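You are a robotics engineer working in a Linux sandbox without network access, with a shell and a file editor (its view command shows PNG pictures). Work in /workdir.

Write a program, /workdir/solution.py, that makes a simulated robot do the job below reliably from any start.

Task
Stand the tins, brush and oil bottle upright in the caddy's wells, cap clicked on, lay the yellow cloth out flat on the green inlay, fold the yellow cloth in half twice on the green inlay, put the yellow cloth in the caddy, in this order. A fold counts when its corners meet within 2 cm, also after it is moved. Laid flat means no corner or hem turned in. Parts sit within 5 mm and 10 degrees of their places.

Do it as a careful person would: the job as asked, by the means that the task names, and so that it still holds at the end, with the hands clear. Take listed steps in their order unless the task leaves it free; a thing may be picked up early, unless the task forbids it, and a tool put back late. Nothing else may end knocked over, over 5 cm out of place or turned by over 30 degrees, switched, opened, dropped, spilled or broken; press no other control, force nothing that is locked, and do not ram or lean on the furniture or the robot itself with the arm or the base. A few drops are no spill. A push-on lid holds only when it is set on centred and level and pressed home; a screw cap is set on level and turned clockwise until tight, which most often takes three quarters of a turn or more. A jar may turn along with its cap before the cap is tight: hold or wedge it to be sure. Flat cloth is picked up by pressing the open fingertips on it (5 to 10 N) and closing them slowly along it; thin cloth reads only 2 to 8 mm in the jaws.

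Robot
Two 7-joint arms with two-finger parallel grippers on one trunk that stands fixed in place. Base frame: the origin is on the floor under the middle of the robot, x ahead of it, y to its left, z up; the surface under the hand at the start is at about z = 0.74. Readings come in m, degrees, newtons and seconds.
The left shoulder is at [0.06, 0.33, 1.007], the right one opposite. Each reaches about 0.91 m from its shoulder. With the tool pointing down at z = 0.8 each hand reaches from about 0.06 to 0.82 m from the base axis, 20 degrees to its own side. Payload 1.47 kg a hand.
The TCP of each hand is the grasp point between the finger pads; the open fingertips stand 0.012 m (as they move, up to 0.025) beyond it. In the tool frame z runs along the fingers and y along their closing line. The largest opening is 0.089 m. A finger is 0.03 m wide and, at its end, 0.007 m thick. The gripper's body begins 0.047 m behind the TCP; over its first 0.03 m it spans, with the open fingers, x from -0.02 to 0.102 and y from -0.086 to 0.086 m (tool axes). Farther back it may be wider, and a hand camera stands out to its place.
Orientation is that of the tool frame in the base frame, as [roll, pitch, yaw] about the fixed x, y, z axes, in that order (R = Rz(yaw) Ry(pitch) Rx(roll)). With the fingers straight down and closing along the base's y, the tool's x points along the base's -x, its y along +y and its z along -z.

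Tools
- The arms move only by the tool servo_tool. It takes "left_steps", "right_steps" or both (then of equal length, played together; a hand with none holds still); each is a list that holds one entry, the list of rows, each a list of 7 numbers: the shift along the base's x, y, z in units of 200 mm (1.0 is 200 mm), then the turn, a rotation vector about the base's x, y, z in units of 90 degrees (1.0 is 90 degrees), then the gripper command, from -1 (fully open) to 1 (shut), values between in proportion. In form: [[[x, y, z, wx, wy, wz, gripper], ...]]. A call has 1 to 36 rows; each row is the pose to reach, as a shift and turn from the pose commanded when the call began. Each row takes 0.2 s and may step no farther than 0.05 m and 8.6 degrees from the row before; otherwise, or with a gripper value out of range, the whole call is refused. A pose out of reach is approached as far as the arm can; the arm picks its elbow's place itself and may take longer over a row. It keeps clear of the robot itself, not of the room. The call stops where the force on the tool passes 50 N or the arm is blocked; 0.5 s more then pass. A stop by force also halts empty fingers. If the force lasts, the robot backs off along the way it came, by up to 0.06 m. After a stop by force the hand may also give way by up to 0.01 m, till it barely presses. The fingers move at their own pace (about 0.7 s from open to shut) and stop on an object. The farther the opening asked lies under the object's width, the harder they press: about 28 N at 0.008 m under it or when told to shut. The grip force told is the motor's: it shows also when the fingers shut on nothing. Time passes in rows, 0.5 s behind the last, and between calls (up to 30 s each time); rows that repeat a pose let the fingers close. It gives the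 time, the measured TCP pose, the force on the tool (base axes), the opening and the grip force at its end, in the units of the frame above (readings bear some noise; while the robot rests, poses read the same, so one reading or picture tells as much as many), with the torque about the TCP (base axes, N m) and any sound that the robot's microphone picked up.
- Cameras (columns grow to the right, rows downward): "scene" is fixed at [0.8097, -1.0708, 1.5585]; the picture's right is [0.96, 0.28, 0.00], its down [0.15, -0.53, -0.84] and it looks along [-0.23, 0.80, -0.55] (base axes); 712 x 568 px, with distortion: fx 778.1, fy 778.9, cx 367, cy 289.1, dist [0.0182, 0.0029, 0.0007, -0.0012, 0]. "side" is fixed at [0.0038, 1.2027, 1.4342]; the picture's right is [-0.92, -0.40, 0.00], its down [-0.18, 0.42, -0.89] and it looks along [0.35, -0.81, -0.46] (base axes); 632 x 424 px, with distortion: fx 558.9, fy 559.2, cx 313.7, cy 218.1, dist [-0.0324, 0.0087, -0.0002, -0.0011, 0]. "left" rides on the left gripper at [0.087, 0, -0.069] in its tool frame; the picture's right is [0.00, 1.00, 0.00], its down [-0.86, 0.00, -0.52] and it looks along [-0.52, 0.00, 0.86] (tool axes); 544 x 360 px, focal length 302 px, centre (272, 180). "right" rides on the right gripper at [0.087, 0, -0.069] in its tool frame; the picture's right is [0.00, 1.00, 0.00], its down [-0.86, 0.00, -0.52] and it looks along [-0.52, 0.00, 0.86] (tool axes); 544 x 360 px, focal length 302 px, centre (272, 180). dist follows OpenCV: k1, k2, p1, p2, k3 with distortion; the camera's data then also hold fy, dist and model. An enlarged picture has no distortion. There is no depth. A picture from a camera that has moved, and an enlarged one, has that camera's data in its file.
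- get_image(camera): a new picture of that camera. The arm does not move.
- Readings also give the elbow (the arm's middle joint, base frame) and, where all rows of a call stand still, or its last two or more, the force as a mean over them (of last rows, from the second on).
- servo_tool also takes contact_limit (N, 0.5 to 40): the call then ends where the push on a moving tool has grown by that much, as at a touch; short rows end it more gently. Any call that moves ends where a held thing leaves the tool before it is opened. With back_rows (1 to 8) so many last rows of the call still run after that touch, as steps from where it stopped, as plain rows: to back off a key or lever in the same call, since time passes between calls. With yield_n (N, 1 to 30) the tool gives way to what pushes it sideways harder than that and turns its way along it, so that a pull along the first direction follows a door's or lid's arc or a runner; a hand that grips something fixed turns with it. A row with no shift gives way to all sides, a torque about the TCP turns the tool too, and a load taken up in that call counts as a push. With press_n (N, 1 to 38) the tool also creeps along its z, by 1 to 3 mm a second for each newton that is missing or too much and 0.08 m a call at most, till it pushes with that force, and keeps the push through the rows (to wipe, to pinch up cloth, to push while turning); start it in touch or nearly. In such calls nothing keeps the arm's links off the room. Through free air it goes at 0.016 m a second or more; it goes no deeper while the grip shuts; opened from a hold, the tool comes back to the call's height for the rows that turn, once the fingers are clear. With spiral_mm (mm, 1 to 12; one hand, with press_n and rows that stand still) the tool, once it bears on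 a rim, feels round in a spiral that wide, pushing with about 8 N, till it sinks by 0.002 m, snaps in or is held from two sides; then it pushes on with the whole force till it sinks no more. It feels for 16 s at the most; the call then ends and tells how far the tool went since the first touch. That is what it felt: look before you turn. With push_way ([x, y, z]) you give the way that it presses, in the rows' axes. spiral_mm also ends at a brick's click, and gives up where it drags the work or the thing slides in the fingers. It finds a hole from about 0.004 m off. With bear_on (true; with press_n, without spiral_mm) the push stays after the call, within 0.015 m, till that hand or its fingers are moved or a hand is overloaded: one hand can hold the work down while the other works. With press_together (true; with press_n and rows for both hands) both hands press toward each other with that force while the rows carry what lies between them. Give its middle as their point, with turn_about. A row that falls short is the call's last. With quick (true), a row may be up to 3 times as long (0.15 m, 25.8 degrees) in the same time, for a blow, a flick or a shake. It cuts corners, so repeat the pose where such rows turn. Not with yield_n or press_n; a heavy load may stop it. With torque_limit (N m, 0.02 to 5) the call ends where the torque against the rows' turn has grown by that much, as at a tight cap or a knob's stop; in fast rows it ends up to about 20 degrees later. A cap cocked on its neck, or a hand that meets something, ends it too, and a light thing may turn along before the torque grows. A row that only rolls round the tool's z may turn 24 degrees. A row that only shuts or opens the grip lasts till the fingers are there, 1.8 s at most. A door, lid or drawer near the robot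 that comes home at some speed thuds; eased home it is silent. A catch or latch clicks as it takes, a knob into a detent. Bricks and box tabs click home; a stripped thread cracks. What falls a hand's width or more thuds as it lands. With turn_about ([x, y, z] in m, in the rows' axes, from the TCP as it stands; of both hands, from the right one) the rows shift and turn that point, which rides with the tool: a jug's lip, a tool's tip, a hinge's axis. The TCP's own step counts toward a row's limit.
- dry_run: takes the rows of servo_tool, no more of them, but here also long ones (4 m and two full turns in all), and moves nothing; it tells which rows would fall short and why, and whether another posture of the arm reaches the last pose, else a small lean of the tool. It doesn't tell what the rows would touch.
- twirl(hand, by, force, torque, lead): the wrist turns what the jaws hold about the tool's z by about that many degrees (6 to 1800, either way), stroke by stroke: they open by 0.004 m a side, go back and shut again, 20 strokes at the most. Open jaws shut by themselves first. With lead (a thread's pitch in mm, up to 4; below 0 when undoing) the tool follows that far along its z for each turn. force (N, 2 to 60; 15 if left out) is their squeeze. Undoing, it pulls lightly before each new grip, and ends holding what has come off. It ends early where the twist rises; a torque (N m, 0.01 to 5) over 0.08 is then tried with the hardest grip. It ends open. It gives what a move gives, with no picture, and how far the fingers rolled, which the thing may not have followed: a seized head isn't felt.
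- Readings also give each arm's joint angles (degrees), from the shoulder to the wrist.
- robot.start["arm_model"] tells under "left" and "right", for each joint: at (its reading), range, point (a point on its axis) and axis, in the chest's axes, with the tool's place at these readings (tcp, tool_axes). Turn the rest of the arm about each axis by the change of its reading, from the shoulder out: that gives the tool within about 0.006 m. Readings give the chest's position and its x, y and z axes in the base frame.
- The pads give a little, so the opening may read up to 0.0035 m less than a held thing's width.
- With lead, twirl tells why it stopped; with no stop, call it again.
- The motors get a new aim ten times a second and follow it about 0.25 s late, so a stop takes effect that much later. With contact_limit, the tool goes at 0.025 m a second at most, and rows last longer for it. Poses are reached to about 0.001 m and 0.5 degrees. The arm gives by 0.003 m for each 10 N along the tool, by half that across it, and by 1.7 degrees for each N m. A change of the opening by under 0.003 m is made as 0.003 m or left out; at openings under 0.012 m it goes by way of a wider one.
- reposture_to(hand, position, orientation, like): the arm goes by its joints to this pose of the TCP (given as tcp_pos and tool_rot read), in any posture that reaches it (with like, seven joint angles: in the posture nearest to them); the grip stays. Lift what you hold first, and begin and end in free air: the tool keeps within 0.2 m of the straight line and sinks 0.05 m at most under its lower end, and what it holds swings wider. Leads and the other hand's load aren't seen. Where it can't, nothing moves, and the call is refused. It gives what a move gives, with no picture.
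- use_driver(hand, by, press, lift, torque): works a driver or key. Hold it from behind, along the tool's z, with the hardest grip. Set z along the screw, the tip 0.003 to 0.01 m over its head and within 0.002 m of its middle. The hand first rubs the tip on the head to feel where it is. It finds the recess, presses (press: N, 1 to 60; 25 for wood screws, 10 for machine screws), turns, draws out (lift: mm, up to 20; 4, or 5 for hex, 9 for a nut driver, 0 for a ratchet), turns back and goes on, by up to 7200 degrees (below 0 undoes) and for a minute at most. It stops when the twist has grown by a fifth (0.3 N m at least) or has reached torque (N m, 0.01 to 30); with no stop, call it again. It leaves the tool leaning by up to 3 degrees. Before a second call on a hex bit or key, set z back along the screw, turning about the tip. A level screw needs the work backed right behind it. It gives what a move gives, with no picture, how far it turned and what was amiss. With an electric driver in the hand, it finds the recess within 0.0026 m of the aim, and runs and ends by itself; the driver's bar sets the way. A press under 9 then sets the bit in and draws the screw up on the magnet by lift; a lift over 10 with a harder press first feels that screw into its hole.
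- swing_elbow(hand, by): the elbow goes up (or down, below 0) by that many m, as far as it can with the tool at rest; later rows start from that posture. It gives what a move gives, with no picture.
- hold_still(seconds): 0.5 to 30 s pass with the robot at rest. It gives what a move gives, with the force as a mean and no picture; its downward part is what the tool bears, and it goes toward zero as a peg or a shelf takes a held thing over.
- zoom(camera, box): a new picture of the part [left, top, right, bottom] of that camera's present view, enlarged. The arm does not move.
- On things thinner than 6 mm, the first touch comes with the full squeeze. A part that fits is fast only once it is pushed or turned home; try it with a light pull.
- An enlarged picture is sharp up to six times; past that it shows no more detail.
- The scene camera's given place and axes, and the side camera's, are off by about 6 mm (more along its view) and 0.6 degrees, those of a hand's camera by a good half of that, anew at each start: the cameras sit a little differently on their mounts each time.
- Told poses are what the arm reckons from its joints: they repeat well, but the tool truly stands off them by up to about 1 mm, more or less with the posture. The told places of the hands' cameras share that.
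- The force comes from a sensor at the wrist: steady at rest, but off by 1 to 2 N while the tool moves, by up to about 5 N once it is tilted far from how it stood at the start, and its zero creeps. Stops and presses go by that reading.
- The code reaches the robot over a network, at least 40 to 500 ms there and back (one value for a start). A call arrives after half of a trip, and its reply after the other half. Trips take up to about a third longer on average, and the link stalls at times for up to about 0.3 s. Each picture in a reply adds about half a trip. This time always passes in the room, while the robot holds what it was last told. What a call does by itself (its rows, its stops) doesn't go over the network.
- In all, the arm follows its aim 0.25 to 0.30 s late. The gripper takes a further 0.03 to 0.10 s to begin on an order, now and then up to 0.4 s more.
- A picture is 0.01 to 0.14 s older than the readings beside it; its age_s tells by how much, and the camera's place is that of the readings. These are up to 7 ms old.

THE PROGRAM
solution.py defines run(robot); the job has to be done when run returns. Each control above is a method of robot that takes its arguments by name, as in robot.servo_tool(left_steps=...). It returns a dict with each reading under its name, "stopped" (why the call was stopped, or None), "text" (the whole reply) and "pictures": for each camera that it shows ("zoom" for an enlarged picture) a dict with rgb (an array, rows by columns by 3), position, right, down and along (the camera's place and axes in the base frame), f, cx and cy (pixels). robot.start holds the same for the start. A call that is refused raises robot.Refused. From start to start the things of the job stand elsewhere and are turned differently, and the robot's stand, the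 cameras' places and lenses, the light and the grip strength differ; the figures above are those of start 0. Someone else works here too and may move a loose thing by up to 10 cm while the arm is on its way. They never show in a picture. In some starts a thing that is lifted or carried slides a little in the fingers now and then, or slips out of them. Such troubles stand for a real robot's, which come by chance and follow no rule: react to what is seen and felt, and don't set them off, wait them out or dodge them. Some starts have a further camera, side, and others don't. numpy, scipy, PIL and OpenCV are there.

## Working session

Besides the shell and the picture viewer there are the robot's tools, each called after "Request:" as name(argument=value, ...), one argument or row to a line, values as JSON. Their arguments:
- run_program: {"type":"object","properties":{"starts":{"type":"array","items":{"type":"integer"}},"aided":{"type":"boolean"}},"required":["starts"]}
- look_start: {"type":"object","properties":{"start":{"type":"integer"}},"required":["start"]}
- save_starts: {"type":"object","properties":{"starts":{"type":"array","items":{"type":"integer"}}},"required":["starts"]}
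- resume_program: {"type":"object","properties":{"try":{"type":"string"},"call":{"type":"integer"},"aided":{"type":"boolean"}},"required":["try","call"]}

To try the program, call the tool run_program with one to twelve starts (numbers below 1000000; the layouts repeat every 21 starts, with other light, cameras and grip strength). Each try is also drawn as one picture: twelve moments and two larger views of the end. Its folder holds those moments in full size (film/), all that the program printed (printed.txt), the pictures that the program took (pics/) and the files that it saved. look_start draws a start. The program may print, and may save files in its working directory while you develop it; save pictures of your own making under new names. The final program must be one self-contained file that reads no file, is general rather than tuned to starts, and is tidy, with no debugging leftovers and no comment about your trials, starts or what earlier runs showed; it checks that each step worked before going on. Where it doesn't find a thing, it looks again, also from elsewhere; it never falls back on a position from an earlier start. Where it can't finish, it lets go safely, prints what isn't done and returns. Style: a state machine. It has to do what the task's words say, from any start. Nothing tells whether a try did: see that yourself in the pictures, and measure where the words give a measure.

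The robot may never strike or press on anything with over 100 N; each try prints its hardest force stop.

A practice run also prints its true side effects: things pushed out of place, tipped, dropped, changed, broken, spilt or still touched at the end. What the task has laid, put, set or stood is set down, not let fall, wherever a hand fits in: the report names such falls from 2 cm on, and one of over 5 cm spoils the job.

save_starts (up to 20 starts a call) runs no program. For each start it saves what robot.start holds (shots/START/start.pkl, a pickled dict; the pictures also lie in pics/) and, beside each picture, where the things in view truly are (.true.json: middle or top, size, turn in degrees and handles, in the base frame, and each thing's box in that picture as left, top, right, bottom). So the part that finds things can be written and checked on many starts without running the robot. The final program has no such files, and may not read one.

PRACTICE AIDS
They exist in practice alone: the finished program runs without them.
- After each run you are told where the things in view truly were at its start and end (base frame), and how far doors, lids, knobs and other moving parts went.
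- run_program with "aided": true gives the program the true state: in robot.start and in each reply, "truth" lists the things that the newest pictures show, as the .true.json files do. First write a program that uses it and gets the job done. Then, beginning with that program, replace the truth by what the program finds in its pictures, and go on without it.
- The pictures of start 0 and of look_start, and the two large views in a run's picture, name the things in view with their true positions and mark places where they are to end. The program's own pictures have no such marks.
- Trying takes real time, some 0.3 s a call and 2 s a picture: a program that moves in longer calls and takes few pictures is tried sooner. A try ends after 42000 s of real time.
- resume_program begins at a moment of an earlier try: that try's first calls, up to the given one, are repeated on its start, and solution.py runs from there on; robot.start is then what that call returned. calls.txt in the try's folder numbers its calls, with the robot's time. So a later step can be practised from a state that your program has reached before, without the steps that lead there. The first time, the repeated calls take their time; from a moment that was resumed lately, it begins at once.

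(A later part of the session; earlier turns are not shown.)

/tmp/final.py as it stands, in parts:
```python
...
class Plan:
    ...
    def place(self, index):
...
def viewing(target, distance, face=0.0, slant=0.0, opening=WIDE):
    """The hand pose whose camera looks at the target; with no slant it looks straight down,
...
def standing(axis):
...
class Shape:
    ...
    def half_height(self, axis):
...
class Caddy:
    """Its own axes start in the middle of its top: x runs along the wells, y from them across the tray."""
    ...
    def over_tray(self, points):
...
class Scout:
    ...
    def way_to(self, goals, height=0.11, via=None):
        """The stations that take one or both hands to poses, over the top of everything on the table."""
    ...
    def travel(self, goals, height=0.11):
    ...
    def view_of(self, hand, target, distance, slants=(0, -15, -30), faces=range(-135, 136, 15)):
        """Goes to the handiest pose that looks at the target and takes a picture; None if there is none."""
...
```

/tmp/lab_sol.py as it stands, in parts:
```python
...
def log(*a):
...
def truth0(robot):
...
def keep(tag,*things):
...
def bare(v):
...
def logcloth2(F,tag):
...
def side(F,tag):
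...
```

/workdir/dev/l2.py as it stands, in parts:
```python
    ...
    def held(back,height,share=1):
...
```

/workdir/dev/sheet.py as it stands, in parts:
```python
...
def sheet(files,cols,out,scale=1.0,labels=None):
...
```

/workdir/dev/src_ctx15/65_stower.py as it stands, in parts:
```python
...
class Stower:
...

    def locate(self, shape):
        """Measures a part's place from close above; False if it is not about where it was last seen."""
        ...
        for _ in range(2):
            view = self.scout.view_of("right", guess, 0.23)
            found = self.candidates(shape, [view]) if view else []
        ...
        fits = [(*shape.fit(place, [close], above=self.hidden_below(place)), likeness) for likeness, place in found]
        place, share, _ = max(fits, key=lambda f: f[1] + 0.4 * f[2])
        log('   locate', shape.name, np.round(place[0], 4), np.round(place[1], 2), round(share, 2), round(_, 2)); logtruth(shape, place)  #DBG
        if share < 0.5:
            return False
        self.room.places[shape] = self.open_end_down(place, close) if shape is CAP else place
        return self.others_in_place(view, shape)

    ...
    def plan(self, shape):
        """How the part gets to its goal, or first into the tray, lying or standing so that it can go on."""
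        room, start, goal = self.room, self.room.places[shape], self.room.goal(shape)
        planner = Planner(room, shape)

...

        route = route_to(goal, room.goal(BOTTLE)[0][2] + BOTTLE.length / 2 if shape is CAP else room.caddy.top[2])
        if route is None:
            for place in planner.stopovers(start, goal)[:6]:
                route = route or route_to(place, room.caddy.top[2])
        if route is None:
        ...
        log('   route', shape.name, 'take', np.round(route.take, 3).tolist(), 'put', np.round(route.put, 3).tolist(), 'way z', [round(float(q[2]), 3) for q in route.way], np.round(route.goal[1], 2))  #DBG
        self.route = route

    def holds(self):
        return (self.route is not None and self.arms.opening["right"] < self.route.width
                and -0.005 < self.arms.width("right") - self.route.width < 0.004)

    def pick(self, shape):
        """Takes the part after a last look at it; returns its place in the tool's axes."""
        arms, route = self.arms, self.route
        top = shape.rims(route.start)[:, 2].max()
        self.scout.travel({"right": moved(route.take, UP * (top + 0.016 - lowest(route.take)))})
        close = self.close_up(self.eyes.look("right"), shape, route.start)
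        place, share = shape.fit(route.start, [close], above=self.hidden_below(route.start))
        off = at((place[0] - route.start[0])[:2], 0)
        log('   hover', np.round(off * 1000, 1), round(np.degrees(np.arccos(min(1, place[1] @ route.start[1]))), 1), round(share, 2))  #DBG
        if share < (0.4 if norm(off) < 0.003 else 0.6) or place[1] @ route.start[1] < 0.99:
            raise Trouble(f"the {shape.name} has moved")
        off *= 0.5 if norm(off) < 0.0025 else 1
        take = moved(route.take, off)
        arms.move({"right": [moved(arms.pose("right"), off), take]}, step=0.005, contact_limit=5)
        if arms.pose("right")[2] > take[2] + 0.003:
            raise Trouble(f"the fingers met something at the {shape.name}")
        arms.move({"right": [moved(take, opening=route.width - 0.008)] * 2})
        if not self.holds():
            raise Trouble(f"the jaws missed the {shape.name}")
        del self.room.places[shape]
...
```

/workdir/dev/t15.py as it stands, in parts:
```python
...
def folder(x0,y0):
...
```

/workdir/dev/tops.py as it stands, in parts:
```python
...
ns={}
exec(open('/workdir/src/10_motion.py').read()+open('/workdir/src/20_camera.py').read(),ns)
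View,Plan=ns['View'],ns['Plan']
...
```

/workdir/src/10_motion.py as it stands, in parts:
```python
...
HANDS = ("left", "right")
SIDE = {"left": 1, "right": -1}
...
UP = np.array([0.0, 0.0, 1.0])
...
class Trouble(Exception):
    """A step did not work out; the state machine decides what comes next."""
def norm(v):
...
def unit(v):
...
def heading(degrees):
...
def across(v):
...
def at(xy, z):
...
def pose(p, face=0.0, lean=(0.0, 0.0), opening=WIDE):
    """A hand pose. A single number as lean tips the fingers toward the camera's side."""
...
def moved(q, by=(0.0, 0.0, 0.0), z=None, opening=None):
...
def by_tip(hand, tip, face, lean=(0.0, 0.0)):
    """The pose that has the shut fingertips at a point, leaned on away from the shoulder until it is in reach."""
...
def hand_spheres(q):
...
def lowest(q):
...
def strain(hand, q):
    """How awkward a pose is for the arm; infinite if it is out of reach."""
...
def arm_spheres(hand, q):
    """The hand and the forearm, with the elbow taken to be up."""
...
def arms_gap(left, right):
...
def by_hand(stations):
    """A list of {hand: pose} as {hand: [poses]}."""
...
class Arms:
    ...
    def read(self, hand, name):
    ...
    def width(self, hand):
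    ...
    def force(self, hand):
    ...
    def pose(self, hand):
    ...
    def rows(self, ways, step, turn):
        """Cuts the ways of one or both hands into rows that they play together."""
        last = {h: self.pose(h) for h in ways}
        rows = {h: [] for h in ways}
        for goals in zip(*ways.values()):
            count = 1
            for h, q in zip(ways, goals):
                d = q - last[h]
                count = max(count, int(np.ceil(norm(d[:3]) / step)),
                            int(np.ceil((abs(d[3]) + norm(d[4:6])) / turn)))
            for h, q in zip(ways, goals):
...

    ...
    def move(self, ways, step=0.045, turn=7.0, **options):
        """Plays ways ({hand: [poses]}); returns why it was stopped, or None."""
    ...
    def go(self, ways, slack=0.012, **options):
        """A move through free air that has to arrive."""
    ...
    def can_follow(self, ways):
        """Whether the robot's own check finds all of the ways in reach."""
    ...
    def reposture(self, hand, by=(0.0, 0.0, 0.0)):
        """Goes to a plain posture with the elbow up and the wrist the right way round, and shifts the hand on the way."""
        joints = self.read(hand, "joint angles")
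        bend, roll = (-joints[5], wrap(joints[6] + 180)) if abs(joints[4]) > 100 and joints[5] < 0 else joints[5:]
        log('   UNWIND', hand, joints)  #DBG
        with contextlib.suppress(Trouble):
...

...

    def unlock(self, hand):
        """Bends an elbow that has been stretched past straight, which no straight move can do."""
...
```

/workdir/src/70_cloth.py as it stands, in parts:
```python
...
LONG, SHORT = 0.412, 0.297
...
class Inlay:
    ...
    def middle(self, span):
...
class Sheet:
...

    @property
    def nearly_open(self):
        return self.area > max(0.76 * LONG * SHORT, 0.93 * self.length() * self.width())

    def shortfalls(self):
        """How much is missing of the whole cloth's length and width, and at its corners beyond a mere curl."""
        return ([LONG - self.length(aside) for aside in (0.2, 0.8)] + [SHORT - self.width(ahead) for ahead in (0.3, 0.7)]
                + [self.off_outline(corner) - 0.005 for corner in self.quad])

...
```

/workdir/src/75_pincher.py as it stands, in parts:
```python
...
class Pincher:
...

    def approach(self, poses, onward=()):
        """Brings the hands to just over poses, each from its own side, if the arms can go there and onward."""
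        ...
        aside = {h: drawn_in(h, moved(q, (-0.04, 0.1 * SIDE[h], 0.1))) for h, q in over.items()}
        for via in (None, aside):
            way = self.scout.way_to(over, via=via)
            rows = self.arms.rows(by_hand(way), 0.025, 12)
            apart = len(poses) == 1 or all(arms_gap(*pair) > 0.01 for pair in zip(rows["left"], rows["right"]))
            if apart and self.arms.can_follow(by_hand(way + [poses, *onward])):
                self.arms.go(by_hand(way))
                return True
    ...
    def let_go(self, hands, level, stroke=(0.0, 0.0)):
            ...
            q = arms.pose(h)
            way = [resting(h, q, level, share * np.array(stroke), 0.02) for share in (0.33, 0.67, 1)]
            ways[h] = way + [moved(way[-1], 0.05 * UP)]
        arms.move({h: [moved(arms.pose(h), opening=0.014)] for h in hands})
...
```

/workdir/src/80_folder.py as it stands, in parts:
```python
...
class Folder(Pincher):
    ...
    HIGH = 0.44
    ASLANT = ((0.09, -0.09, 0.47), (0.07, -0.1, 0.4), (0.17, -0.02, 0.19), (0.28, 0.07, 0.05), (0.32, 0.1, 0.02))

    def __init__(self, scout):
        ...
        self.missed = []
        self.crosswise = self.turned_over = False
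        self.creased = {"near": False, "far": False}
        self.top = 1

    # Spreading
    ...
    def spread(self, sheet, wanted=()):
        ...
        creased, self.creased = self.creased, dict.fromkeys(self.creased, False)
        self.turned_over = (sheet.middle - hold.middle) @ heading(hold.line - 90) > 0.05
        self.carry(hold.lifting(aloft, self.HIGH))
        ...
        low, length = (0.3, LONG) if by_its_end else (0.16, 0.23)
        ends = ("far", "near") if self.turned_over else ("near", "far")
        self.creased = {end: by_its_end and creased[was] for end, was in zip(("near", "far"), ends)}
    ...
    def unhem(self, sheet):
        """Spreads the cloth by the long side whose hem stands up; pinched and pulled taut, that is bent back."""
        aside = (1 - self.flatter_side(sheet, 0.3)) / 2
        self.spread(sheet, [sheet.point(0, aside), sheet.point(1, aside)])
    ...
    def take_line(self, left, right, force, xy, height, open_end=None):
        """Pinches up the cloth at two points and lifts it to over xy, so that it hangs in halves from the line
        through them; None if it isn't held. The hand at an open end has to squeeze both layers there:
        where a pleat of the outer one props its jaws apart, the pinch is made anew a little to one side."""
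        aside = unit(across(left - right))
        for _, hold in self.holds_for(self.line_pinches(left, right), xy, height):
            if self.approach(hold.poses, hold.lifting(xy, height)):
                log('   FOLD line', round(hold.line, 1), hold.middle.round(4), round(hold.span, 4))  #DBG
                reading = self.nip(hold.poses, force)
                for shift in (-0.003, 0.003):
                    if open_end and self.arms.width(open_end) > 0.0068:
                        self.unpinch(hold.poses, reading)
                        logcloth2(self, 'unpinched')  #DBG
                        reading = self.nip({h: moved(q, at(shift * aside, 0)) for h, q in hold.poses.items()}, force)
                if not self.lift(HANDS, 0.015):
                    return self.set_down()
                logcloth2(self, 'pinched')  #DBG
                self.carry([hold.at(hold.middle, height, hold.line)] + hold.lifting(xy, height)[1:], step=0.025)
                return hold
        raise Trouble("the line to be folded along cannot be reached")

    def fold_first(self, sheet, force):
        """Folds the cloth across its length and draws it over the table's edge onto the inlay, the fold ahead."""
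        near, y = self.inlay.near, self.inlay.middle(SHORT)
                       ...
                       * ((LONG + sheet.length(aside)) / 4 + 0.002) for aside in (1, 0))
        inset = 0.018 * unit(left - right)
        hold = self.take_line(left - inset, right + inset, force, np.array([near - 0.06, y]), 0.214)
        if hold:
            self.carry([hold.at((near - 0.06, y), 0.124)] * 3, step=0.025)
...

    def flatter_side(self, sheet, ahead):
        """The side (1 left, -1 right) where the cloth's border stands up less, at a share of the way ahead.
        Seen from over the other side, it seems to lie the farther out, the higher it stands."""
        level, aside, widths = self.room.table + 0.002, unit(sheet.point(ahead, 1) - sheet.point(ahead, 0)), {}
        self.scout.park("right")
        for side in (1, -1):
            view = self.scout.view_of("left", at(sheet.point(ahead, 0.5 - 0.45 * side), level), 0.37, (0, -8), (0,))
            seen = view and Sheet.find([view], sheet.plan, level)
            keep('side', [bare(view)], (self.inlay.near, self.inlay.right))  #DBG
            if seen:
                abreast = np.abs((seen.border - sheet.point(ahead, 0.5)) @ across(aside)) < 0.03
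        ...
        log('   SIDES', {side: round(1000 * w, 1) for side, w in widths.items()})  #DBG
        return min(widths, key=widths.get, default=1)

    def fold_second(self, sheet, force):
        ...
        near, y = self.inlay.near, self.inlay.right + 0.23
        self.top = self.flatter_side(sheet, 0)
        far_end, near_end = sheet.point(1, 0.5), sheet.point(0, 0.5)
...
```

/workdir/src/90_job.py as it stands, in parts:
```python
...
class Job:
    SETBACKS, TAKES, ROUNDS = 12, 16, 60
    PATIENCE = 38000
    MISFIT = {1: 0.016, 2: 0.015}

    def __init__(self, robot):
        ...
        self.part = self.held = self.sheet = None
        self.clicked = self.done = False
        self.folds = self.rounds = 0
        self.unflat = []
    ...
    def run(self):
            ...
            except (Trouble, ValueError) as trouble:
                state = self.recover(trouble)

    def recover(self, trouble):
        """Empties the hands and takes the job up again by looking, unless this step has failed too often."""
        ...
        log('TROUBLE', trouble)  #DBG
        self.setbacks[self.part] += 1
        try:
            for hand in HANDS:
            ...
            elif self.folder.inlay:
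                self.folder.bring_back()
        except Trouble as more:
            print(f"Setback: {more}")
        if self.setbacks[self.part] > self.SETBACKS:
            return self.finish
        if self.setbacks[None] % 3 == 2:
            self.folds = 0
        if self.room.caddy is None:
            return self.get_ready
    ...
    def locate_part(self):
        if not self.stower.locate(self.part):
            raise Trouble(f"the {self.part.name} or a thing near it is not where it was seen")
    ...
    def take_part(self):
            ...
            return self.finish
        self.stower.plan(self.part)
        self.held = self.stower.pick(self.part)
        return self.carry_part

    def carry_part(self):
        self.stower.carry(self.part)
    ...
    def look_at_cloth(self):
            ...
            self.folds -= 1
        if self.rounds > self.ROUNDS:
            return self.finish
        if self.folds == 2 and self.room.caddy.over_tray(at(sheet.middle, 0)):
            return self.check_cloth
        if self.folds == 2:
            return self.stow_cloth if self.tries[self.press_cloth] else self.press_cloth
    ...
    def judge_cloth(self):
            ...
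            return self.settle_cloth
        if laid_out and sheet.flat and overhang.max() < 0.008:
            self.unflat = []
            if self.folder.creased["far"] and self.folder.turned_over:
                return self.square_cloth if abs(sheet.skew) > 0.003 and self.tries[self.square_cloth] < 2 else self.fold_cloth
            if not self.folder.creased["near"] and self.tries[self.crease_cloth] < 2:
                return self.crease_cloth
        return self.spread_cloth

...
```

```bash
cd /workdir && cp -r src dev/src_ctx16 && python3 - <<'E'
import re
def sub(f,a,b):
    s=open('src/'+f).read(); assert s.count(a)==1,(f,a,s.count(a)); open('src/'+f,'w').write(s.replace(a,b))
# motion
sub('10_motion.py','''        """Cuts the ways of one or both hands into rows that they play together."""
        last = {h: self.pose(h) for h in ways}
        rows = {h: [] for h in ways}
        for goals in zip(*ways.values()):
            count = 1
            for h, q in zip(ways, goals):
                d = q - last[h]
                count = max(count, int(np.ceil(norm(d[:3]) / step)),
''','''        """Cuts the ways of one or both hands into rows that they play together. Arms near each other
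        take short rows, as the robot checks each against where the other one was."""
        last = {h: self.pose(h) for h in ways}
        rows = {h: [] for h in ways}
        for goals in zip(*ways.values()):
            count, stride = 1, step
            if len(ways) == 2:
                pieces = {h: np.linspace(last[h], q, 3) for h, q in zip(ways, goals)}
                stride = min(step, max(0.028, min(map(arms_gap, pieces["left"], pieces["right"]))))
            for h, q in zip(ways, goals):
                d = q - last[h]
                count = max(count, int(np.ceil(norm(d[:3]) / stride)),
''')
sub('10_motion.py','''        joints = self.read(hand, "joint angles")
        return np.abs(joints[[0, 2]]).max() > 135 or (abs(joints[4]) > 100 and joints[5] < 0)
''','''        """Whether the shoulder is twisted, the wrist is the wrong way round or the elbow has swung toward the other arm."""
        joints = self.read(hand, "joint angles")
        inward = SIDE[hand] * (arm_spheres(hand, self.pose(hand))[0][-1] - self.read(hand, "elbow"))[1]
        log('   posture', hand, joints, self.read(hand, "elbow"), round(inward, 3))  #DBG
        return np.abs(joints[[0, 2]]).max() > 115 or (abs(joints[4]) > 100 and joints[5] < 0) or inward > 0.05
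''')
sub('10_motion.py','''    def unlock(self, hand):''','''    def part(self):
        """Takes the hands apart where they stand in each other's way."""
        if arms_gap(*map(self.pose, HANDS)) < 0.07:
            for hand in (*HANDS, *HANDS):
                self.shift(hand, (0, 0.035 * SIDE[hand], 0.005), step=0.02, contact_limit=10)

    def unlock(self, hand):''')
sub('75_pincher.py','''        for via in (None, aside):
            way = self.scout.way_to(over, via=via)
            rows = self.arms.rows(by_hand(way), 0.025, 12)
            apart = len(poses) == 1 or all(arms_gap(*pair) > 0.01 for pair in zip(rows["left"], rows["right"]))
            if apart and self.arms.can_follow(by_hand(way + [poses, *onward])):
''','''        ways = [self.scout.way_to(over, via=via) for via in (None, aside)]
        for gap, way in sorted(((self.least_gap(way), way) for way in ways), key=lambda w: -min(round(w[0], 2), 0.04)):
            log('   way gap', round(gap, 3), len(way))  #DBG
            if gap > 0.01 and self.arms.can_follow(by_hand(way + [poses, *onward])):
''')
sub('75_pincher.py','''    def approach(self, poses, onward=()):''','''    def least_gap(self, way):
        rows = self.arms.rows(by_hand(way), 0.025, 12)
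        return min(map(arms_gap, rows["left"], rows["right"])) if len(rows) == 2 else 1.0

    def approach(self, poses, onward=()):''')
sub('75_pincher.py','''            way = [resting(h, q, level, share * np.array(stroke), 0.02) for share in (0.33, 0.67, 1)]
''','''            height = max(level, lowest(q)) if arms.force(h)[2] > 8 else level
            way = [resting(h, q, height, share * np.array(stroke), 0.02) for share in (0.33, 0.67, 1)]
''')
# cloth
sub('70_cloth.py','''    @property
    def hemmed(self):''','''    @property
    def foldable(self):
        """Whether it is flat but for far corners that stand up, which the first fold draws out again."""
        shortfalls = self.shortfalls()
        return self.area > 0.97 * LONG * SHORT and max(shortfalls[:6]) < 0.0105 and max(shortfalls[6:]) < 0.02

    @property
    def hemmed(self):''')
sub('80_folder.py','''        self.crosswise = self.turned_over = False
        self.creased = {"near": False, "far": False}
        self.top = 1
''','''        self.crosswise = False
        self.creased = {"near": False, "far": False}
        self.curls = {1: 0.0, -1: 0.0}
        self.top = 1
''')
sub('80_folder.py','''        self.turned_over = (sheet.middle''','''        turned_over = (sheet.middle''')
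sub('80_folder.py','''if self.turned_over else''','''if turned_over else''')
sub('80_folder.py','''        self.crosswise = self.turned_over = False
''','''        self.crosswise = False
''')
sub('80_folder.py','''    ASLANT =''','''    RETAKES = ((-0.003, 0.044, 0), (0.003, 0.05, 2), (0.0, 0.056, -1), (0.0, 0.038, 3.5))
    ASLANT =''')
sub('80_folder.py','''        """Pinches up the cloth at two points and lifts it to over xy, so that it hangs in halves from the line
        through them; None if it isn't held. The hand at an open end has to squeeze both layers there:
        where a pleat of the outer one props its jaws apart, the pinch is made anew a little to one side."""
        aside = unit(across(left - right))
        for _, hold in self.holds_for(self.line_pinches(left, right), xy, height):
            if self.approach(hold.poses, hold.lifting(xy, height)):
                log('   FOLD line', round(hold.line, 1), hold.middle.round(4), round(hold.span, 4))  #DBG
                reading = self.nip(hold.poses, force)
                for shift in (-0.003, 0.003):
                    if open_end and self.arms.width(open_end) > 0.0068:
                        self.unpinch(hold.poses, reading)
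                        logcloth2(self, 'unpinched')  #DBG
                        reading = self.nip({h: moved(q, at(shift * aside, 0)) for h, q in hold.poses.items()}, force)
                if not self.lift(HANDS, 0.015):
''','''        """Pinches up the cloth at two points and lifts it to over xy, so that it hangs in halves from the line
        through them; None if it isn't held. Where it lies doubled, with an open end at one hand, both layers have
        to be squeezed: the pinch is made anew while the jaws have one alone, or a pleat props them apart."""
        aside = unit(across(left - right))

        def single():
            return open_end and min(map(self.arms.width, HANDS)) < 0.0029

        for _, hold in self.holds_for(self.line_pinches(left, right), xy, height):
            if self.approach(hold.poses, hold.lifting(xy, height)):
                log('   FOLD line', round(hold.line, 1), hold.middle.round(4), round(hold.span, 4))  #DBG
                poses, reading = hold.poses, self.nip(hold.poses, force)
                for shift, opening, more in self.RETAKES:
                    if single() or open_end and shift and self.arms.width(open_end) > 0.0068:
                        self.unpinch(poses, reading)
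                        logcloth2(self, 'unpinched')  #DBG
                        poses = {h: moved(q, at(shift * aside, 0), opening=opening) for h, q in hold.poses.items()}
                        reading = self.nip(poses, force + more)
                if single():
                    return self.unpinch(poses, reading)
                if not self.lift(HANDS, 0.015):
''')
sub('80_folder.py','''        inset = 0.018 * unit(left - right)
''','''        inset = 0.018 * unit(left - right)
        self.curls = {-1: sheet.off_outline(sheet.quad[0]), 1: sheet.off_outline(sheet.quad[1])}
''')
sub('80_folder.py','''        Seen from over the other side, it seems to lie the farther out, the higher it stands."""
''','''        Seen from over the other side, it seems to lie the farther out, the higher it stands.
        Corners that were seen to be curled count against their side."""
''')
sub('80_folder.py','''    def flatter_side(self, sheet, ahead):''','''    def flatter_side(self, sheet, ahead, curls):''')
sub('80_folder.py','''self.flatter_side(sheet, 0.3)''','''self.flatter_side(sheet, 0.3, {1: 0.0, -1: 0.0})''')
sub('80_folder.py','''self.flatter_side(sheet, 0)''','''self.flatter_side(sheet, 0, self.curls)''')
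sub('80_folder.py','''0.37, (0, -8), (0,))''','''0.37, (0, -8, 12), (0,))''')
sub('80_folder.py','''            keep('side', [bare(view)], (self.inlay.near, self.inlay.right))  #DBG
''','''            keep('side', [bare(view)] if view else [], (self.inlay.near, self.inlay.right))  #DBG
''')
sub('80_folder.py','''        return min(widths, key=widths.get, default=1)
''','''        return min(curls, key=lambda side: 1.2 * curls[side] + (widths[side] if len(widths) == 2 else 0))
''')
# job
sub('90_job.py','''    SETBACKS, TAKES, ROUNDS = 12, 16, 60
''','''    SETBACKS, CLOTH_SETBACKS, TAKES, ROUNDS = 14, 40, 16, 80
''')
sub('90_job.py','''        self.clicked = self.done = False
''','''        self.clicked = self.was_flat = self.done = False
''')
sub('90_job.py','''                state = self.recover(trouble)

    def recover(self, trouble):''','''                state = self.recover(state, trouble)

    def recover(self, state, trouble):''')
sub('90_job.py','''        self.setbacks[self.part] += 1
''','''        self.setbacks.update((self.part, state))
''')
sub('90_job.py','''                self.folder.bring_back()
''','''                self.folder.bring_back()
            self.arms.part()
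''')
sub('90_job.py','''        if self.setbacks[self.part] > self.SETBACKS:
            return self.finish
        if self.setbacks[None] % 3 == 2:
            self.folds = 0
''','''        if self.setbacks[self.part] > (self.SETBACKS if self.part else self.CLOTH_SETBACKS):
            return self.finish
''')
sub('90_job.py','''        if self.rounds > self.ROUNDS:
            return self.finish
''','''        if self.rounds > self.ROUNDS:
            return self.finish
        if self.folds == 1 and self.tries[self.fold_cloth_again] > 2 or self.tries[self.stow_cloth] > 5:
            self.folds = 0
''')
sub('90_job.py','''        if laid_out and sheet.flat and overhang.max() < 0.008:
            self.unflat = []
            if self.folder.creased["far"] and self.folder.turned_over:
                return self.square_cloth if abs(sheet.skew) > 0.003 and self.tries[self.square_cloth] < 2 else self.fold_cloth
            if not self.folder.creased["near"] and self.tries[self.crease_cloth] < 2:
                return self.crease_cloth
''','''        self.was_flat &= sheet.area > 0.85 * LONG * SHORT
        if laid_out and overhang.max() < 0.008:
            creased = self.folder.creased
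            if sheet.flat:
                self.was_flat, self.unflat = True, []
            prepared = creased["far"] or self.setbacks[self.crease_cloth] > 5
            if prepared and self.was_flat and sheet.foldable and self.tries[self.fold_cloth] < 4:
                return self.square_cloth if abs(sheet.skew) > 0.003 and self.tries[self.square_cloth] < 2 else self.fold_cloth
            if not creased["near"] and max(sheet.shortfalls()[2:4]) < 0.008 and self.tries[self.crease_cloth] < 2:
                return self.crease_cloth
''')
sub('90_job.py','''        if not self.stower.locate(self.part):''','''        if not self.stower.locate(self.part, self.SLANTS[self.setbacks[self.part] % 3]):''')
sub('90_job.py','''    MISFIT =''','''    SLANTS = ((0, -15, -30), (-15, -30, 0), (15, 0, -30))
    MISFIT =''')
sub('90_job.py','''        self.stower.plan(self.part)
        self.held''','''        if not self.stower.plan(self.part):
            return self.free_part
        self.held''')
sub('90_job.py','''    def carry_part(self):''','''    def free_part(self):
        self.stower.nudge(self.part)
        return self.search_part

    def carry_part(self):''')
# stower
sub('65_stower.py','''    def locate(self, shape):''','''    def locate(self, shape, slants):''')
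sub('65_stower.py','''view_of("right", guess, 0.23)''','''view_of("right", guess, 0.23, slants)''')
sub('65_stower.py','''        place, share, _ = max(fits,''','''        place, share, likeness = max(fits,''')
sub('65_stower.py','''round(share, 2), round(_, 2))''','''round(share, 2), round(likeness, 2))''')
sub('65_stower.py','''        if share < 0.5:
            return False
        self.room.places[shape] = self.open''','''        if share < (0.2 if likeness > 0.95 and standing(place[1]) else 0.5):
            return False
        self.room.places[shape] = self.open''')
sub('65_stower.py','''        """How the part gets to its goal, or first into the tray, lying or standing so that it can go on."""
''','''        """Whether there is a way for the part to its goal, or first into the tray, lying or standing so that it can go on."""
''')
sub('65_stower.py','''        if route is None:
            raise Trouble(f"no way was found to carry the {shape.name}")
        log('   route', shape.name, 'take',''','''        route and log('   route', shape.name, 'take',''')
sub('65_stower.py','''        self.route = route

''','''        self.route = route
        return route is not None

    def nudge(self, shape):
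        """Draws a part that cannot be taken where it lies toward more room, with the shut fingertips on top of it."""
        room, arms, (centre, axis) = self.room, self.arms, self.room.places[shape]
        top, options = centre + shape.half_height(axis) * UP, []
        bearing = max(range(0, 360, 15), key=lambda a: room.clearance(centre + at(0.03 * heading(a), 0.03), without=shape)
                      + 0.3 * (room.caddy.over_tray(centre + at(0.04 * heading(a), 0)) == room.caddy.over_tray(centre)))
        way = at(heading(bearing), 0)
        for face, lean in itertools.product(range(-135, 136, 15), (0, 12, 24)):
            q = by_tip("right", top, face, -lean * way[:2])
            q = moved(q, UP * (top[2] - lowest(q)))
            gap = min(room.clearance(*hand_spheres(moved(q, by)), without=shape) for by in (0 * UP, 0.03 * UP, 0.022 * way))
            options += [(strain("right", q) + lean / 20 - 200 * min(gap, 0.01), q)] * (gap > 0.002)
        if shape.half_height(axis) > 0.025 or not options:
            raise Trouble(f"no way was found to carry the {shape.name}")
        q = min(options, key=lambda o: o[0])[1]
        log('   NUDGE', bearing, q.round(3))  #DBG
        self.scout.travel({"right": moved(q, 0.012 * UP)})
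        arms.move({"right": [moved(q, -0.004 * UP)]}, step=0.003, contact_limit=2.5)
        arms.move({"right": [moved(arms.pose("right"), 0.022 * way)]}, step=0.003)
        arms.shift("right", 0.04 * UP, step=0.01)

''')
E
grep -n "def pieces" -r src; grep -n "turned_over" src/*; sed -n '/def spread(self/,/def unhem/p' src/80_folder.py; cat dev/rigid.py
cat > /tmp/lab.py <<'E'
def run(robot):
    truth0(robot); J=Job(robot); F=J.folder; A=J.arms; room=J.room
    t=[x for x in robot.start['truth'] if x['name']=='caddy' and 'top' in x][0]['top']
    room.caddy=Caddy((t[0],t[1]-0.0325,0.766),0.0)
    near,right=t[0]-0.239,t[1]+0.107
    F.inlay=Inlay(near,right,right+0.425,np.zeros((0,3)))
    rng=np.random.default_rng(int(t[0]*1000+t[1]*100)); res=[]
    for k in range(12):
        try:
            J.scout.travel({"left": viewing((near+0.17,right+0.18,0.742), 0.48), "right": Scout.PARKED["right"]})
            x0=near+rng.uniform(0.008,0.04); y=right+rng.uniform(0.17,0.21); a=heading(rng.uniform(-4,4))
            pts=(np.array([x0,y])+0.018*a,np.array([x0,y])+0.166*a)
            if k%3==0:
                opts=[o for order in (1,-1) for o in F.holds_for(F.line_pinches(*pts[::order]),np.mean(pts,0),0.02)]; on=lambda h:()
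            else:
                xy=np.array([near-0.01,right+0.23]); opts=F.holds_for(F.line_pinches(*pts[::(1 if k%3==1 else -1)]),xy,0.16); on=lambda h:h.lifting(xy,0.16)
            log('CASE',k,len(opts))
            for i,(_,h) in enumerate(sorted(opts,key=lambda o:o[0])):
                if F.approach(h.poses,on(h)):
                    if k%3:
                        A.go(by_hand([h.at(h.middle,0.16,h.line)]+h.lifting(xy,0.16)[1:]),step=0.025)
                    res.append(str(i)); break
            else: res.append('X')
        except Trouble as e:
            log('TROUBLE',e); res.append('!'); A.part()
    print(' '.join(res))
E
sed -i 's/pieces = {h: np.linspace(last\[h\], q, 3)/passed = {h: np.linspace(last[h], q, 3)/; s/pieces\["left"\], pieces\["right"\]/passed["left"], passed["right"]/' src/10_motion.py
dev/mk.sh /tmp/lab.py
```

```text
src/20_camera.py:187:def pieces(mask, least=1):
src/80_folder.py:119:        turned_over = (sheet.middle - hold.middle) @ heading(hold.line - 90) > 0.05
src/80_folder.py:127:        ends = ("far", "near") if turned_over else ("near", "far")
    def spread(self, sheet, wanted=()):
        """Lifts the cloth by two corners, pulls it taut and lays it out."""
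        arms, inlay = self.arms, self.inlay
        aloft = np.array([inlay.near + 0.06, inlay.middle(SHORT)])
        hold = self.take_corners(sheet, aloft, wanted)
        if hold is None:
            return
        creased, self.creased = self.creased, dict.fromkeys(self.creased, False)
        turned_over = (sheet.middle - hold.middle) @ heading(hold.line - 90) > 0.05
        self.carry(hold.lifting(aloft, self.HIGH))
        arms.move({h: [moved(arms.pose(h), (0, SIDE[h] * max(0.02, 0.48 - hold.span) / 2, 0))] for h in HANDS},
                  step=0.02, contact_limit=3)
        hold = Hold({h: arms.pose(h) for h in HANDS}, self.room.table)
        log('   TAUT', round(hold.span, 4), arms.force('left'), arms.force('right'))  #DBG
        by_its_end = sheet.nearly_open and abs(hold.span - 0.265) < 0.035
        low, length = (0.3, LONG) if by_its_end else (0.16, 0.23)
        ends = ("far", "near") if turned_over else ("near", "far")
        self.creased = {end: by_its_end and creased[was] for end, was in zip(("near", "far"), ends)}
        y = inlay.middle(min(hold.span, LONG - 0.03) + 0.025)
        self.crosswise, hold.span = hold.span > 0.34, min(hold.span - 0.005, 0.33)
        hold.straighten((inlay.near + 0.1, y), 0.1)
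        self.carry([hold.at((aloft[0], y), self.HIGH)])
        self.drape(hold, y, low, inlay.near + length)

    def unhem(self, sheet):
class Lab(Job):
    def find_inlay(self): return self.finish
def run(robot):
    truth0(robot); J=Lab(robot); J.run(); print(int(_time.time()-_T0))
```

Request:
run_program(
  starts=[51,52,56,48],
  aided=true,
)

```text
start 51: the program ran to its end; ended at 198 s after 52 calls; force stops 0; side effects: none; picture: runs/106_start51/film.png
truly, at the start (base frame, m): polish tin middle [0.358, -0.185, 0.762], turned -168.0 degrees; wax tin middle [0.33, -0.364, 0.762], turned 113.0 degrees; oil bottle middle [0.333, -0.301, 0.782], turned 73.0 degrees; dusting brush middle [0.463, -0.07, 0.748], turned 13.0 degrees; black bottle cap middle [0.326, -0.44, 0.749], turned 136.0 degrees; yellow cloth middle [0.486, 0.041, 0.757], its own corners [[0.405, 0.061, 0.741], [0.372, 0.008, 0.762], [0.581, -0.027, 0.741], [0.606, 0.154, 0.742]], 31% lying open; green inlay top [0.588, 0.227, 0.74], turned -90.0 degrees; caddy top [0.548, -0.238, 0.745], turned -90.0 degrees; caddy middle [0.548, -0.27, 0.753], turned -90.0 degrees; blue t-shirt middle [0.495, 0.382, 0.762], its own corners (two of the hem, then the upper outer ends) [[0.444, 0.359, 0.743], [0.499, 0.388, 0.742], [0.527, 0.32, 0.741], [0.451, 0.497, 0.741]], the middle of its top edge [0.54, 0.417, 0.742], 22% lying open
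truly, at the end (base frame, m): polish tin middle [0.358, -0.185, 0.762], turned -168.0 degrees; wax tin middle [0.33, -0.364, 0.762], turned 113.0 degrees; oil bottle middle [0.333, -0.301, 0.782], turned 73.0 degrees; dusting brush middle [0.463, -0.07, 0.748], turned 13.0 degrees; black bottle cap middle [0.326, -0.44, 0.749], turned 136.0 degrees; yellow cloth middle [0.486, 0.041, 0.756], its own corners [[0.405, 0.061, 0.741], [0.372, 0.008, 0.762], [0.581, -0.027, 0.741], [0.606, 0.154, 0.742]], 31% lying open; green inlay top [0.588, 0.227, 0.74], turned -90.0 degrees; caddy top [0.548, -0.238, 0.745], turned -90.0 degrees; blue t-shirt middle [0.495, 0.382, 0.762], its own corners (two of the hem, then the upper outer ends) [[0.444, 0.359, 0.743], [0.499, 0.388, 0.742], [0.527, 0.32, 0.741], [0.451, 0.497, 0.741]], the middle of its top edge [0.54, 0.417, 0.742], 22% lying open
0 0 0 0 0 0 0 0 0 0 0 0

start 52: the program ran to its end; ended at 191 s after 49 calls; force stops 0; side effects: none; picture: runs/106_start52/film.png
truly, at the start (base frame, m): polish tin middle [0.365, -0.255, 0.762], turned -76.0 degrees; wax tin middle [0.352, -0.366, 0.762], turned -102.0 degrees; oil bottle middle [0.304, -0.251, 0.782], turned 91.0 degrees; dusting brush middle [0.396, -0.068, 0.748], turned 34.0 degrees; black bottle cap middle [0.313, -0.44, 0.749], turned 115.0 degrees; yellow cloth middle [0.548, 0.031, 0.762], its own corners [[0.48, 0.063, 0.741], [0.43, 0.006, 0.751], [0.61, -0.048, 0.741], [0.533, 0.08, 0.772]], 19% lying open; green inlay top [0.588, 0.177, 0.74], turned -90.0 degrees; caddy top [0.548, -0.288, 0.745], turned -90.0 degrees; caddy middle [0.548, -0.321, 0.753], turned -90.0 degrees; blue t-shirt middle [0.495, 0.332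, 0.762], its own corners (two of the hem, then the upper outer ends) [[0.444, 0.309, 0.743], [0.499, 0.338, 0.742], [0.527, 0.27, 0.741], [0.451, 0.447, 0.741]], the middle of its top edge [0.54, 0.367, 0.742], 22% lying open
truly, at the end (base frame, m): polish tin middle [0.365, -0.255, 0.762], turned -76.0 degrees; wax tin middle [0.352, -0.366, 0.762], turned -102.0 degrees; oil bottle middle [0.304, -0.251, 0.782], turned 91.0 degrees; dusting brush middle [0.396, -0.068, 0.748], turned 34.0 degrees; black bottle cap middle [0.313, -0.44, 0.749], turned 115.0 degrees; yellow cloth middle [0.548, 0.03, 0.761], its own corners [[0.48, 0.063, 0.741], [0.429, 0.006, 0.751], [0.61, -0.048, 0.741], [0.533, 0.079, 0.772]], 19% lying open; green inlay top [0.588, 0.177, 0.74], turned -90.0 degrees; caddy top [0.548, -0.288, 0.745], turned -90.0 degrees; blue t-shirt middle [0.495, 0.332, 0.762], its own corners (two of the hem, then the upper outer ends) [[0.444, 0.309, 0.743], [0.499, 0.338, 0.742], [0.527, 0.27, 0.741], [0.451, 0.447, 0.741]], the middle of its top edge [0.54, 0.367, 0.742], 22% lying open
0 0 0 0 0 0 0 0 0 0 0 0

start 56: the program ran to its end; ended at 170 s after 48 calls; force stops 0; side effects: none; picture: runs/106_start56/film.png
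truly, at the start (base frame, m): polish tin middle [0.397, -0.172, 0.762], turned -141.0 degrees; wax tin middle [0.399, -0.354, 0.762], turned -179.0 degrees; oil bottle middle [0.41, -0.414, 0.782], turned -35.0 degrees; dusting brush middle [0.403, 0.003, 0.748], turned -14.0 degrees; black bottle cap middle [0.346, -0.107, 0.749], turned -164.0 degrees; yellow cloth middle [0.527, 0.049, 0.76], its own corners [[0.459, 0.07, 0.741], [0.447, -0.049, 0.748], [0.57, -0.025, 0.741], [0.535, 0.196, 0.751]], 22% lying open; green inlay top [0.638, 0.227, 0.74], turned -90.0 degrees; caddy top [0.598, -0.238, 0.745], turned -90.0 degrees; caddy middle [0.598, -0.27, 0.753], turned -90.0 degrees; blue t-shirt middle [0.545, 0.382, 0.762], its own corners (two of the hem, then the upper outer ends) [[0.494, 0.359, 0.743], [0.549, 0.388, 0.742], [0.577, 0.32, 0.741], [0.501, 0.497, 0.741]], the middle of its top edge [0.59, 0.417, 0.742], 22% lying open
truly, at the end (base frame, m): polish tin middle [0.397, -0.172, 0.762], turned -141.0 degrees; wax tin middle [0.399, -0.354, 0.762], turned -179.0 degrees; oil bottle middle [0.41, -0.414, 0.782], turned -35.0 degrees; dusting brush middle [0.403, 0.003, 0.748], turned -14.0 degrees; black bottle cap middle [0.346, -0.107, 0.749], turned -164.0 degrees; yellow cloth middle [0.53, 0.05, 0.757], its own corners [[0.459, 0.07, 0.741], [0.447, -0.049, 0.748], [0.595, -0.027, 0.742], [0.536, 0.199, 0.751]], 23% lying open; green inlay top [0.638, 0.227, 0.74], turned -90.0 degrees; caddy top [0.598, -0.238, 0.745], turned -90.0 degrees; blue t-shirt middle [0.545, 0.382, 0.762], its own corners (two of the hem, then the upper outer ends) [[0.494, 0.359, 0.743], [0.549, 0.388, 0.742], [0.577, 0.32, 0.741], [0.501, 0.497, 0.741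]], the middle of its top edge [0.59, 0.417, 0.742], 22% lying open
0 0 0 0 0 0 0 0 0 0 0 0

start 48: the program ran to its end; ended at 167 s after 49 calls; force stops 0; side effects: none; picture: runs/106_start48/film.png
truly, at the start (base frame, m): polish tin middle [0.454, -0.289, 0.762], turned -122.0 degrees; wax tin middle [0.469, -0.441, 0.762], turned 24.0 degrees; oil bottle middle [0.449, -0.355, 0.782], turned -83.0 degrees; dusting brush middle [0.565, -0.086, 0.748], turned 16.0 degrees; black bottle cap middle [0.387, -0.392, 0.749], turned -175.0 degrees; yellow cloth middle [0.671, -0.044, 0.762], its own corners [[0.627, 0.011, 0.741], [0.565, -0.023, 0.76], [0.737, -0.134, 0.742], [0.729, 0.042, 0.741]], 20% lying open; green inlay top [0.688, 0.177, 0.74], turned -90.0 degrees; caddy top [0.648, -0.288, 0.745], turned -90.0 degrees; blue t-shirt middle [0.595, 0.332, 0.762], its own corners (two of the hem, then the upper outer ends) [[0.544, 0.309, 0.743], [0.599, 0.338, 0.742], [0.627, 0.27, 0.741], [0.551, 0.447, 0.741]], the middle of its top edge [0.64, 0.367, 0.742], 22% lying open; caddy middle [0.648, -0.321, 0.753], turned -90.0 degrees
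truly, at the end (base frame, m): polish tin middle [0.454, -0.289, 0.762], turned -122.0 degrees; wax tin middle [0.469, -0.441, 0.762], turned 24.0 degrees; oil bottle middle [0.449, -0.355, 0.782], turned -83.0 degrees; dusting brush middle [0.565, -0.086, 0.748], turned 16.0 degrees; black bottle cap middle [0.387, -0.392, 0.749], turned -175.0 degrees; yellow cloth middle [0.671, -0.044, 0.762], its own corners [[0.627, 0.012, 0.741], [0.565, -0.021, 0.76], [0.737, -0.134, 0.742], [0.729, 0.042, 0.741]], 20% lying open; green inlay top [0.688, 0.177, 0.74], turned -90.0 degrees; caddy top [0.648, -0.288, 0.745], turned -90.0 degrees; blue t-shirt middle [0.595, 0.332, 0.762], its own corners (two of the hem, then the upper outer ends) [[0.544, 0.309, 0.743], [0.599, 0.338, 0.742], [0.627, 0.27, 0.741], [0.551, 0.447, 0.741]], the middle of its top edge [0.64, 0.367, 0.742], 22% lying open
0 0 0 0 0 0 0 0 0 0 0 0
```

```bash
cd /workdir && for r in 105_start44 105_start46; do echo $r; sed -n '/===== fold_cloth_again/,$p' runs/$r/log.txt | grep -E "SHEET|SIDES|laid|pinched|NIP|PINCH|TROUBLE|caddy" | cut -c1-220; done; for r in 090_start11 090_start13 090_start18 090_start2 090_start5 090_start6 090_start9; do echo $r; sed -n '/===== fold_cloth_again/,$p' runs/$r/log.txt | grep -E "SHEET|SIDES" | cut -c1-220|sed 's/short.*open//' | head -2; done; grep -h "posture" runs/106_start51/log.txt | head -24; grep -c UNWIND runs/106*/log.txt
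```

```text
105_start44
   SIDES {1: np.float64(300.0), -1: np.float64(301.0)}
   NIP 4.5 [0.0041, 0.0049]
   PINCH 0.0 [0.0041, 0.0049] [[-0.631, -11.896, 0.427, 0.0], [-0.179, 23.9, 0.02, 0.0]]
    pinched [[32, 325, 0], [33, 60, 0], [28, 65, 0], [31, 321, 1]] tips [[187, 190, 16], [50, 191, 19]]
    laid [[15, 138, 3], [16, 141, 2], [24, 138, 0], [17, 137, 4]] tips [[145, 299, 12], [145, 162, 16]]
   SHEET k9 area 0.265 L [154, 152] W [212, 210] short  over [-8, -134, -74] | open 0.26 c [[14, 139, 3], [15, 142, 2], [23, 139, 0], [17, 138, 4]] pairs [3, 9, 3, 7, 9, 5]
   SHEET k10 area 0.265 L [153, 152] W [211, 211] short  over [-7, -134, -74] | open 0.26 c [[14, 139, 3], [15, 142, 2], [23, 139, 0], [16, 138, 4]] pairs [2, 9, 3, 8, 9, 5]
   caddy check [-0.7 -0.5 -0. ] -0.02 0.42
   caddy [ 0.69589387 -0.26963315  0.76589132] 0.2831676714008057 0.47446236559139787 []
TROUBLE the views of the caddy do not agree
   SHEET k11 area 0.265 L [154, 152] W [211, 211] short  over [-8, -134, -75] | open 0.26 c [[14, 139, 3], [15, 142, 2], [23, 139, 0], [16, 138, 4]] pairs [2, 9, 3, 8, 9, 5]
   caddy check [-0.3 -0.2 -0. ] 0.0 0.57
   PINCH 0.0 [0.0104]
    laid [[12, 137, 3], [13, 140, 2], [21, 138, 0], [16, 136, 4]] tips [[-94, 507, 327], [133, 241, 5]]
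    laid [[134, -36, 9], [136, -38, 8], [133, -47, 5], [138, -53, 10]] tips [[-94, 507, 327], [241, -167, 16]]
   SHEET k12 area 0.253 L [202, 205] W [154, 148] short  over [-132, 191, -452] | open 0.27 c [[134, -36, 9], [136, -38, 7], [133, -47, 5], [138, -53, 10]] pairs [17, 10, 3, 9, 12, 15]
105_start46
   SIDES {1: np.float64(301.0), -1: np.float64(306.0)}
   NIP 4.5 [0.0045, 0.0045]
   PINCH 0.0 [0.0045, 0.0045] [[0.447, -12.004, 0.399, 0.0], [0.348, 23.896, 0.804, 0.0]]
    pinched [[29, 331, 0], [33, 64, 0], [30, 66, 0], [26, 324, 0]] tips [[189, 199, 16], [53, 198, 22]]
    laid [[13, 141, 6], [13, 142, 5], [25, 136, 4], [14, 138, 8]] tips [[146, 298, 13], [146, 163, 18]]
   SHEET k9 area 0.261 L [152, 151] W [210, 208] short  over [-12, -135, -74] | open 0.27 c [[12, 141, 8], [12, 143, 6], [24, 137, 5], [15, 139, 8]] pairs [4, 13, 3, 10, 13, 5]
   SHEET k10 area 0.264 L [154, 151] W [211, 209] short  over [-11, -133, -74] | open 0.27 c [[12, 141, 7], [12, 143, 5], [24, 136, 4], [15, 139, 7]] pairs [4, 14, 3, 10, 13, 5]
   caddy check [0.7 0.7 0. ] 0.05 0.82
   PINCH 0.0 [0.0032]
    laid [[11, 139, 6], [12, 140, 4], [24, 135, 3], [22, 138, 7]] tips [[-48, 459, 328], [137, 238, 8]]
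    laid [[127, -51, 12], [128, -52, 10], [125, -61, 8], [129, -66, 12]] tips [[-48, 459, 328], [240, -170, 17]]
   SHEET k11 area 0.253 L [202, 209] W [153, 148] short  over [-125, 203, -457] | open 0.26 c [[127, -50, 12], [128, -51, 10], [125, -61, 9], [129, -65, 12]] pairs [15, 10, 2, 6, 12, 14]
090_start11
   SIDES {1: np.float64(307.2), -1: np.float64(305.8)}
   SHEET k12 area 0.259 L [149, 154] W [211, 206]  0.26 c [[17, 318, 2], [18, 312, 7], [11, 310, 7], [14, 312, 6]] pairs [8, 7, 8, 4, 11, 4]
090_start13
   SIDES {1: np.float64(301.6), -1: np.float64(302.9)}
   SHEET k12 area 0.259 L [153, 148] W [211, 208]  0.25 c [[12, 144, 7], [14, 145, 5], [20, 139, 0], [11, 138, 8]] pairs [6, 10, 3, 12, 12, 8]
090_start18
   SIDES {1: np.float64(302.9), -1: np.float64(300.9)}
   SHEET k11 area 0.263 L [150, 151] W [212, 210]  0.25 c [[15, 317, 1], [17, 318, 0], [24, 324, 0], [20, 322, 16]] pairs [17, 9, 2, 17, 11, 17]
090_start2
   SIDES {1: np.float64(312.4), -1: np.float64(300.9)}
   SHEET k14 area 0.261 L [150, 151] W [211, 208]  0.26 c [[16, 320, 5], [17, 320, 0], [19, 325, 0], [20, 327, 10]] pairs [9, 5, 5, 10, 8, 13]
090_start5
   SIDES {1: np.float64(304.1), -1: np.float64(302.0)}
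   SHEET k12 area 0.261 L [150, 150] W [212, 209]  0.26 c [[19, 323, 0], [12, 317, 6], [12, 316, 4], [15, 314, 2]] pairs [10, 2, 11, 4, 11, 6]
090_start6
   SIDES {1: np.float64(304.0), -1: np.float64(306.8)}
   SHEET k13 area 0.263 L [152, 152] W [211, 211]  0.25 c [[15, 133, 7], [16, 137, 4], [24, 130, 0], [18, 131, 7]] pairs [4, 11, 5, 9, 12, 7]
090_start9
   SIDES {1: np.float64(304.5), -1: np.float64(302.0)}
   SHEET k9 area 0.260 L [151, 150] W [210, 209]  0.25 c [[27, 323, 1], [14, 319, 4], [15, 319, 1], [18, 318, 0]] pairs [10, 3, 14, 3, 13, 6]
   posture left [ 11.6 -21.9  28.  121.4 -11.3  54.3  44.5] [-0.01    0.3189  1.2962] 0.042
   posture right [ 18.7 -36.7 -19.6 128.5 -11.5  86.6   3.4] [-0.063  -0.3899  1.2721] -0.08
   posture left [ 11.2 -21.8  28.2 121.2 -11.2  54.5  44.3] [-0.01    0.318   1.2962] 0.043
   posture right [ 18.2 -36.7 -19.3 128.6 -11.3  86.6   3.4] [-0.063  -0.3891  1.271 ] -0.079
   posture left [  7.6 -22.6  31.3 121.2  -9.7  54.3  43.8] [-0.0139  0.312   1.295 ] 0.049
   posture right [ 45.  -45.5 -34.9 127.4 -24.2  92.3  17.8] [-0.0449 -0.4781  1.2432] -0.168
   posture left [  1.8 -24.3  35.8 121.5  -6.2  53.8  41.1] [-0.0229  0.302   1.2919] 0.059
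#15 reposture_to t=56.6 real1 {'hand': 'left', 'position': [0.4404, 0.0496, 1.1187], 'orientation': [-179.9, -31.2, 0.3], 'like': [0.0, -15.0, 0.0, 115.0, 0.0, 53.8, 41.1]}
   posture right [ 30.5 -39.6 -27.  128.  -16.7  88.6   9.1] [-0.0578 -0.4271  1.263 ] -0.116
   posture left [ 20.7 -20.3  20.6 121.1 -15.7  55.3  47.9] [0.0021 0.332  1.2988] 0.029
   posture right [ 31.2 -39.7 -27.6 128.  -17.1  88.6   9.9] [-0.0571 -0.4291  1.2619] -0.118
   posture left [ 14.1 -21.3  26.1 121.3 -12.9  54.5  46. ] [-0.006   0.3231  1.2971] 0.038
   posture right [ 55.2 -51.1 -39.2 126.7 -29.7  96.2  24.5] [-0.0281 -0.515   1.223 ] -0.205
   posture left [  7.2 -23.   31.3 121.8  -8.6  53.6  42.5] [-0.0159  0.3119  1.2939] 0.05
   posture right [ 42.5 -44.  -33.8 127.4 -22.8  91.6  16.2] [-0.047 -0.468  1.248] -0.158
   posture left [  7.3 -22.9  31.3 121.7  -9.1  53.6  42.5] [-0.0161  0.312   1.2939] 0.049
   posture right [ 44.3 -45.3 -34.7 127.6 -23.7  92.   17.6] [-0.0471 -0.4759  1.244 ] -0.166
   posture left [  4.4 -23.6  33.6 121.7  -7.1  53.4  41.4] [-0.0193  0.3071  1.2931] 0.054
#35 reposture_to t=132.6 real1 {'hand': 'left', 'position': [0.4404, 0.0488, 1.1172], 'orientation': [179.7, -31.0, -0.1], 'like': [0.0, -15.0, 0.0, 115.0, 0.0, 53.4, 41.4]}
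   posture right [ 68.5 -60.2 -42.5 125.3 -37.1 103.6  34.1] [ 0.0071 -0.562   1.1859] -0.252
   posture left [ 12.3 -21.9  27.4 121.5 -11.8  54.2  45. ] [-0.0101  0.3199  1.296 ] 0.042
   posture right [ 58.2 -52.7 -40.5 126.3 -31.1  97.5  26.6] [-0.0211 -0.525   1.2159] -0.215
   posture left [ 12.1 -22.   27.4 121.6 -11.6  53.9  45.1] [-0.0101  0.3199  1.2959] 0.042
   posture right [ 60.6 -54.6 -40.8 126.2 -32.8  98.9  28.3] [-0.0159 -0.5349  1.2092] -0.224
runs/106_start48/log.txt:0
runs/106_start51/log.txt:4
runs/106_start52/log.txt:1
runs/106_start56/log.txt:0
```

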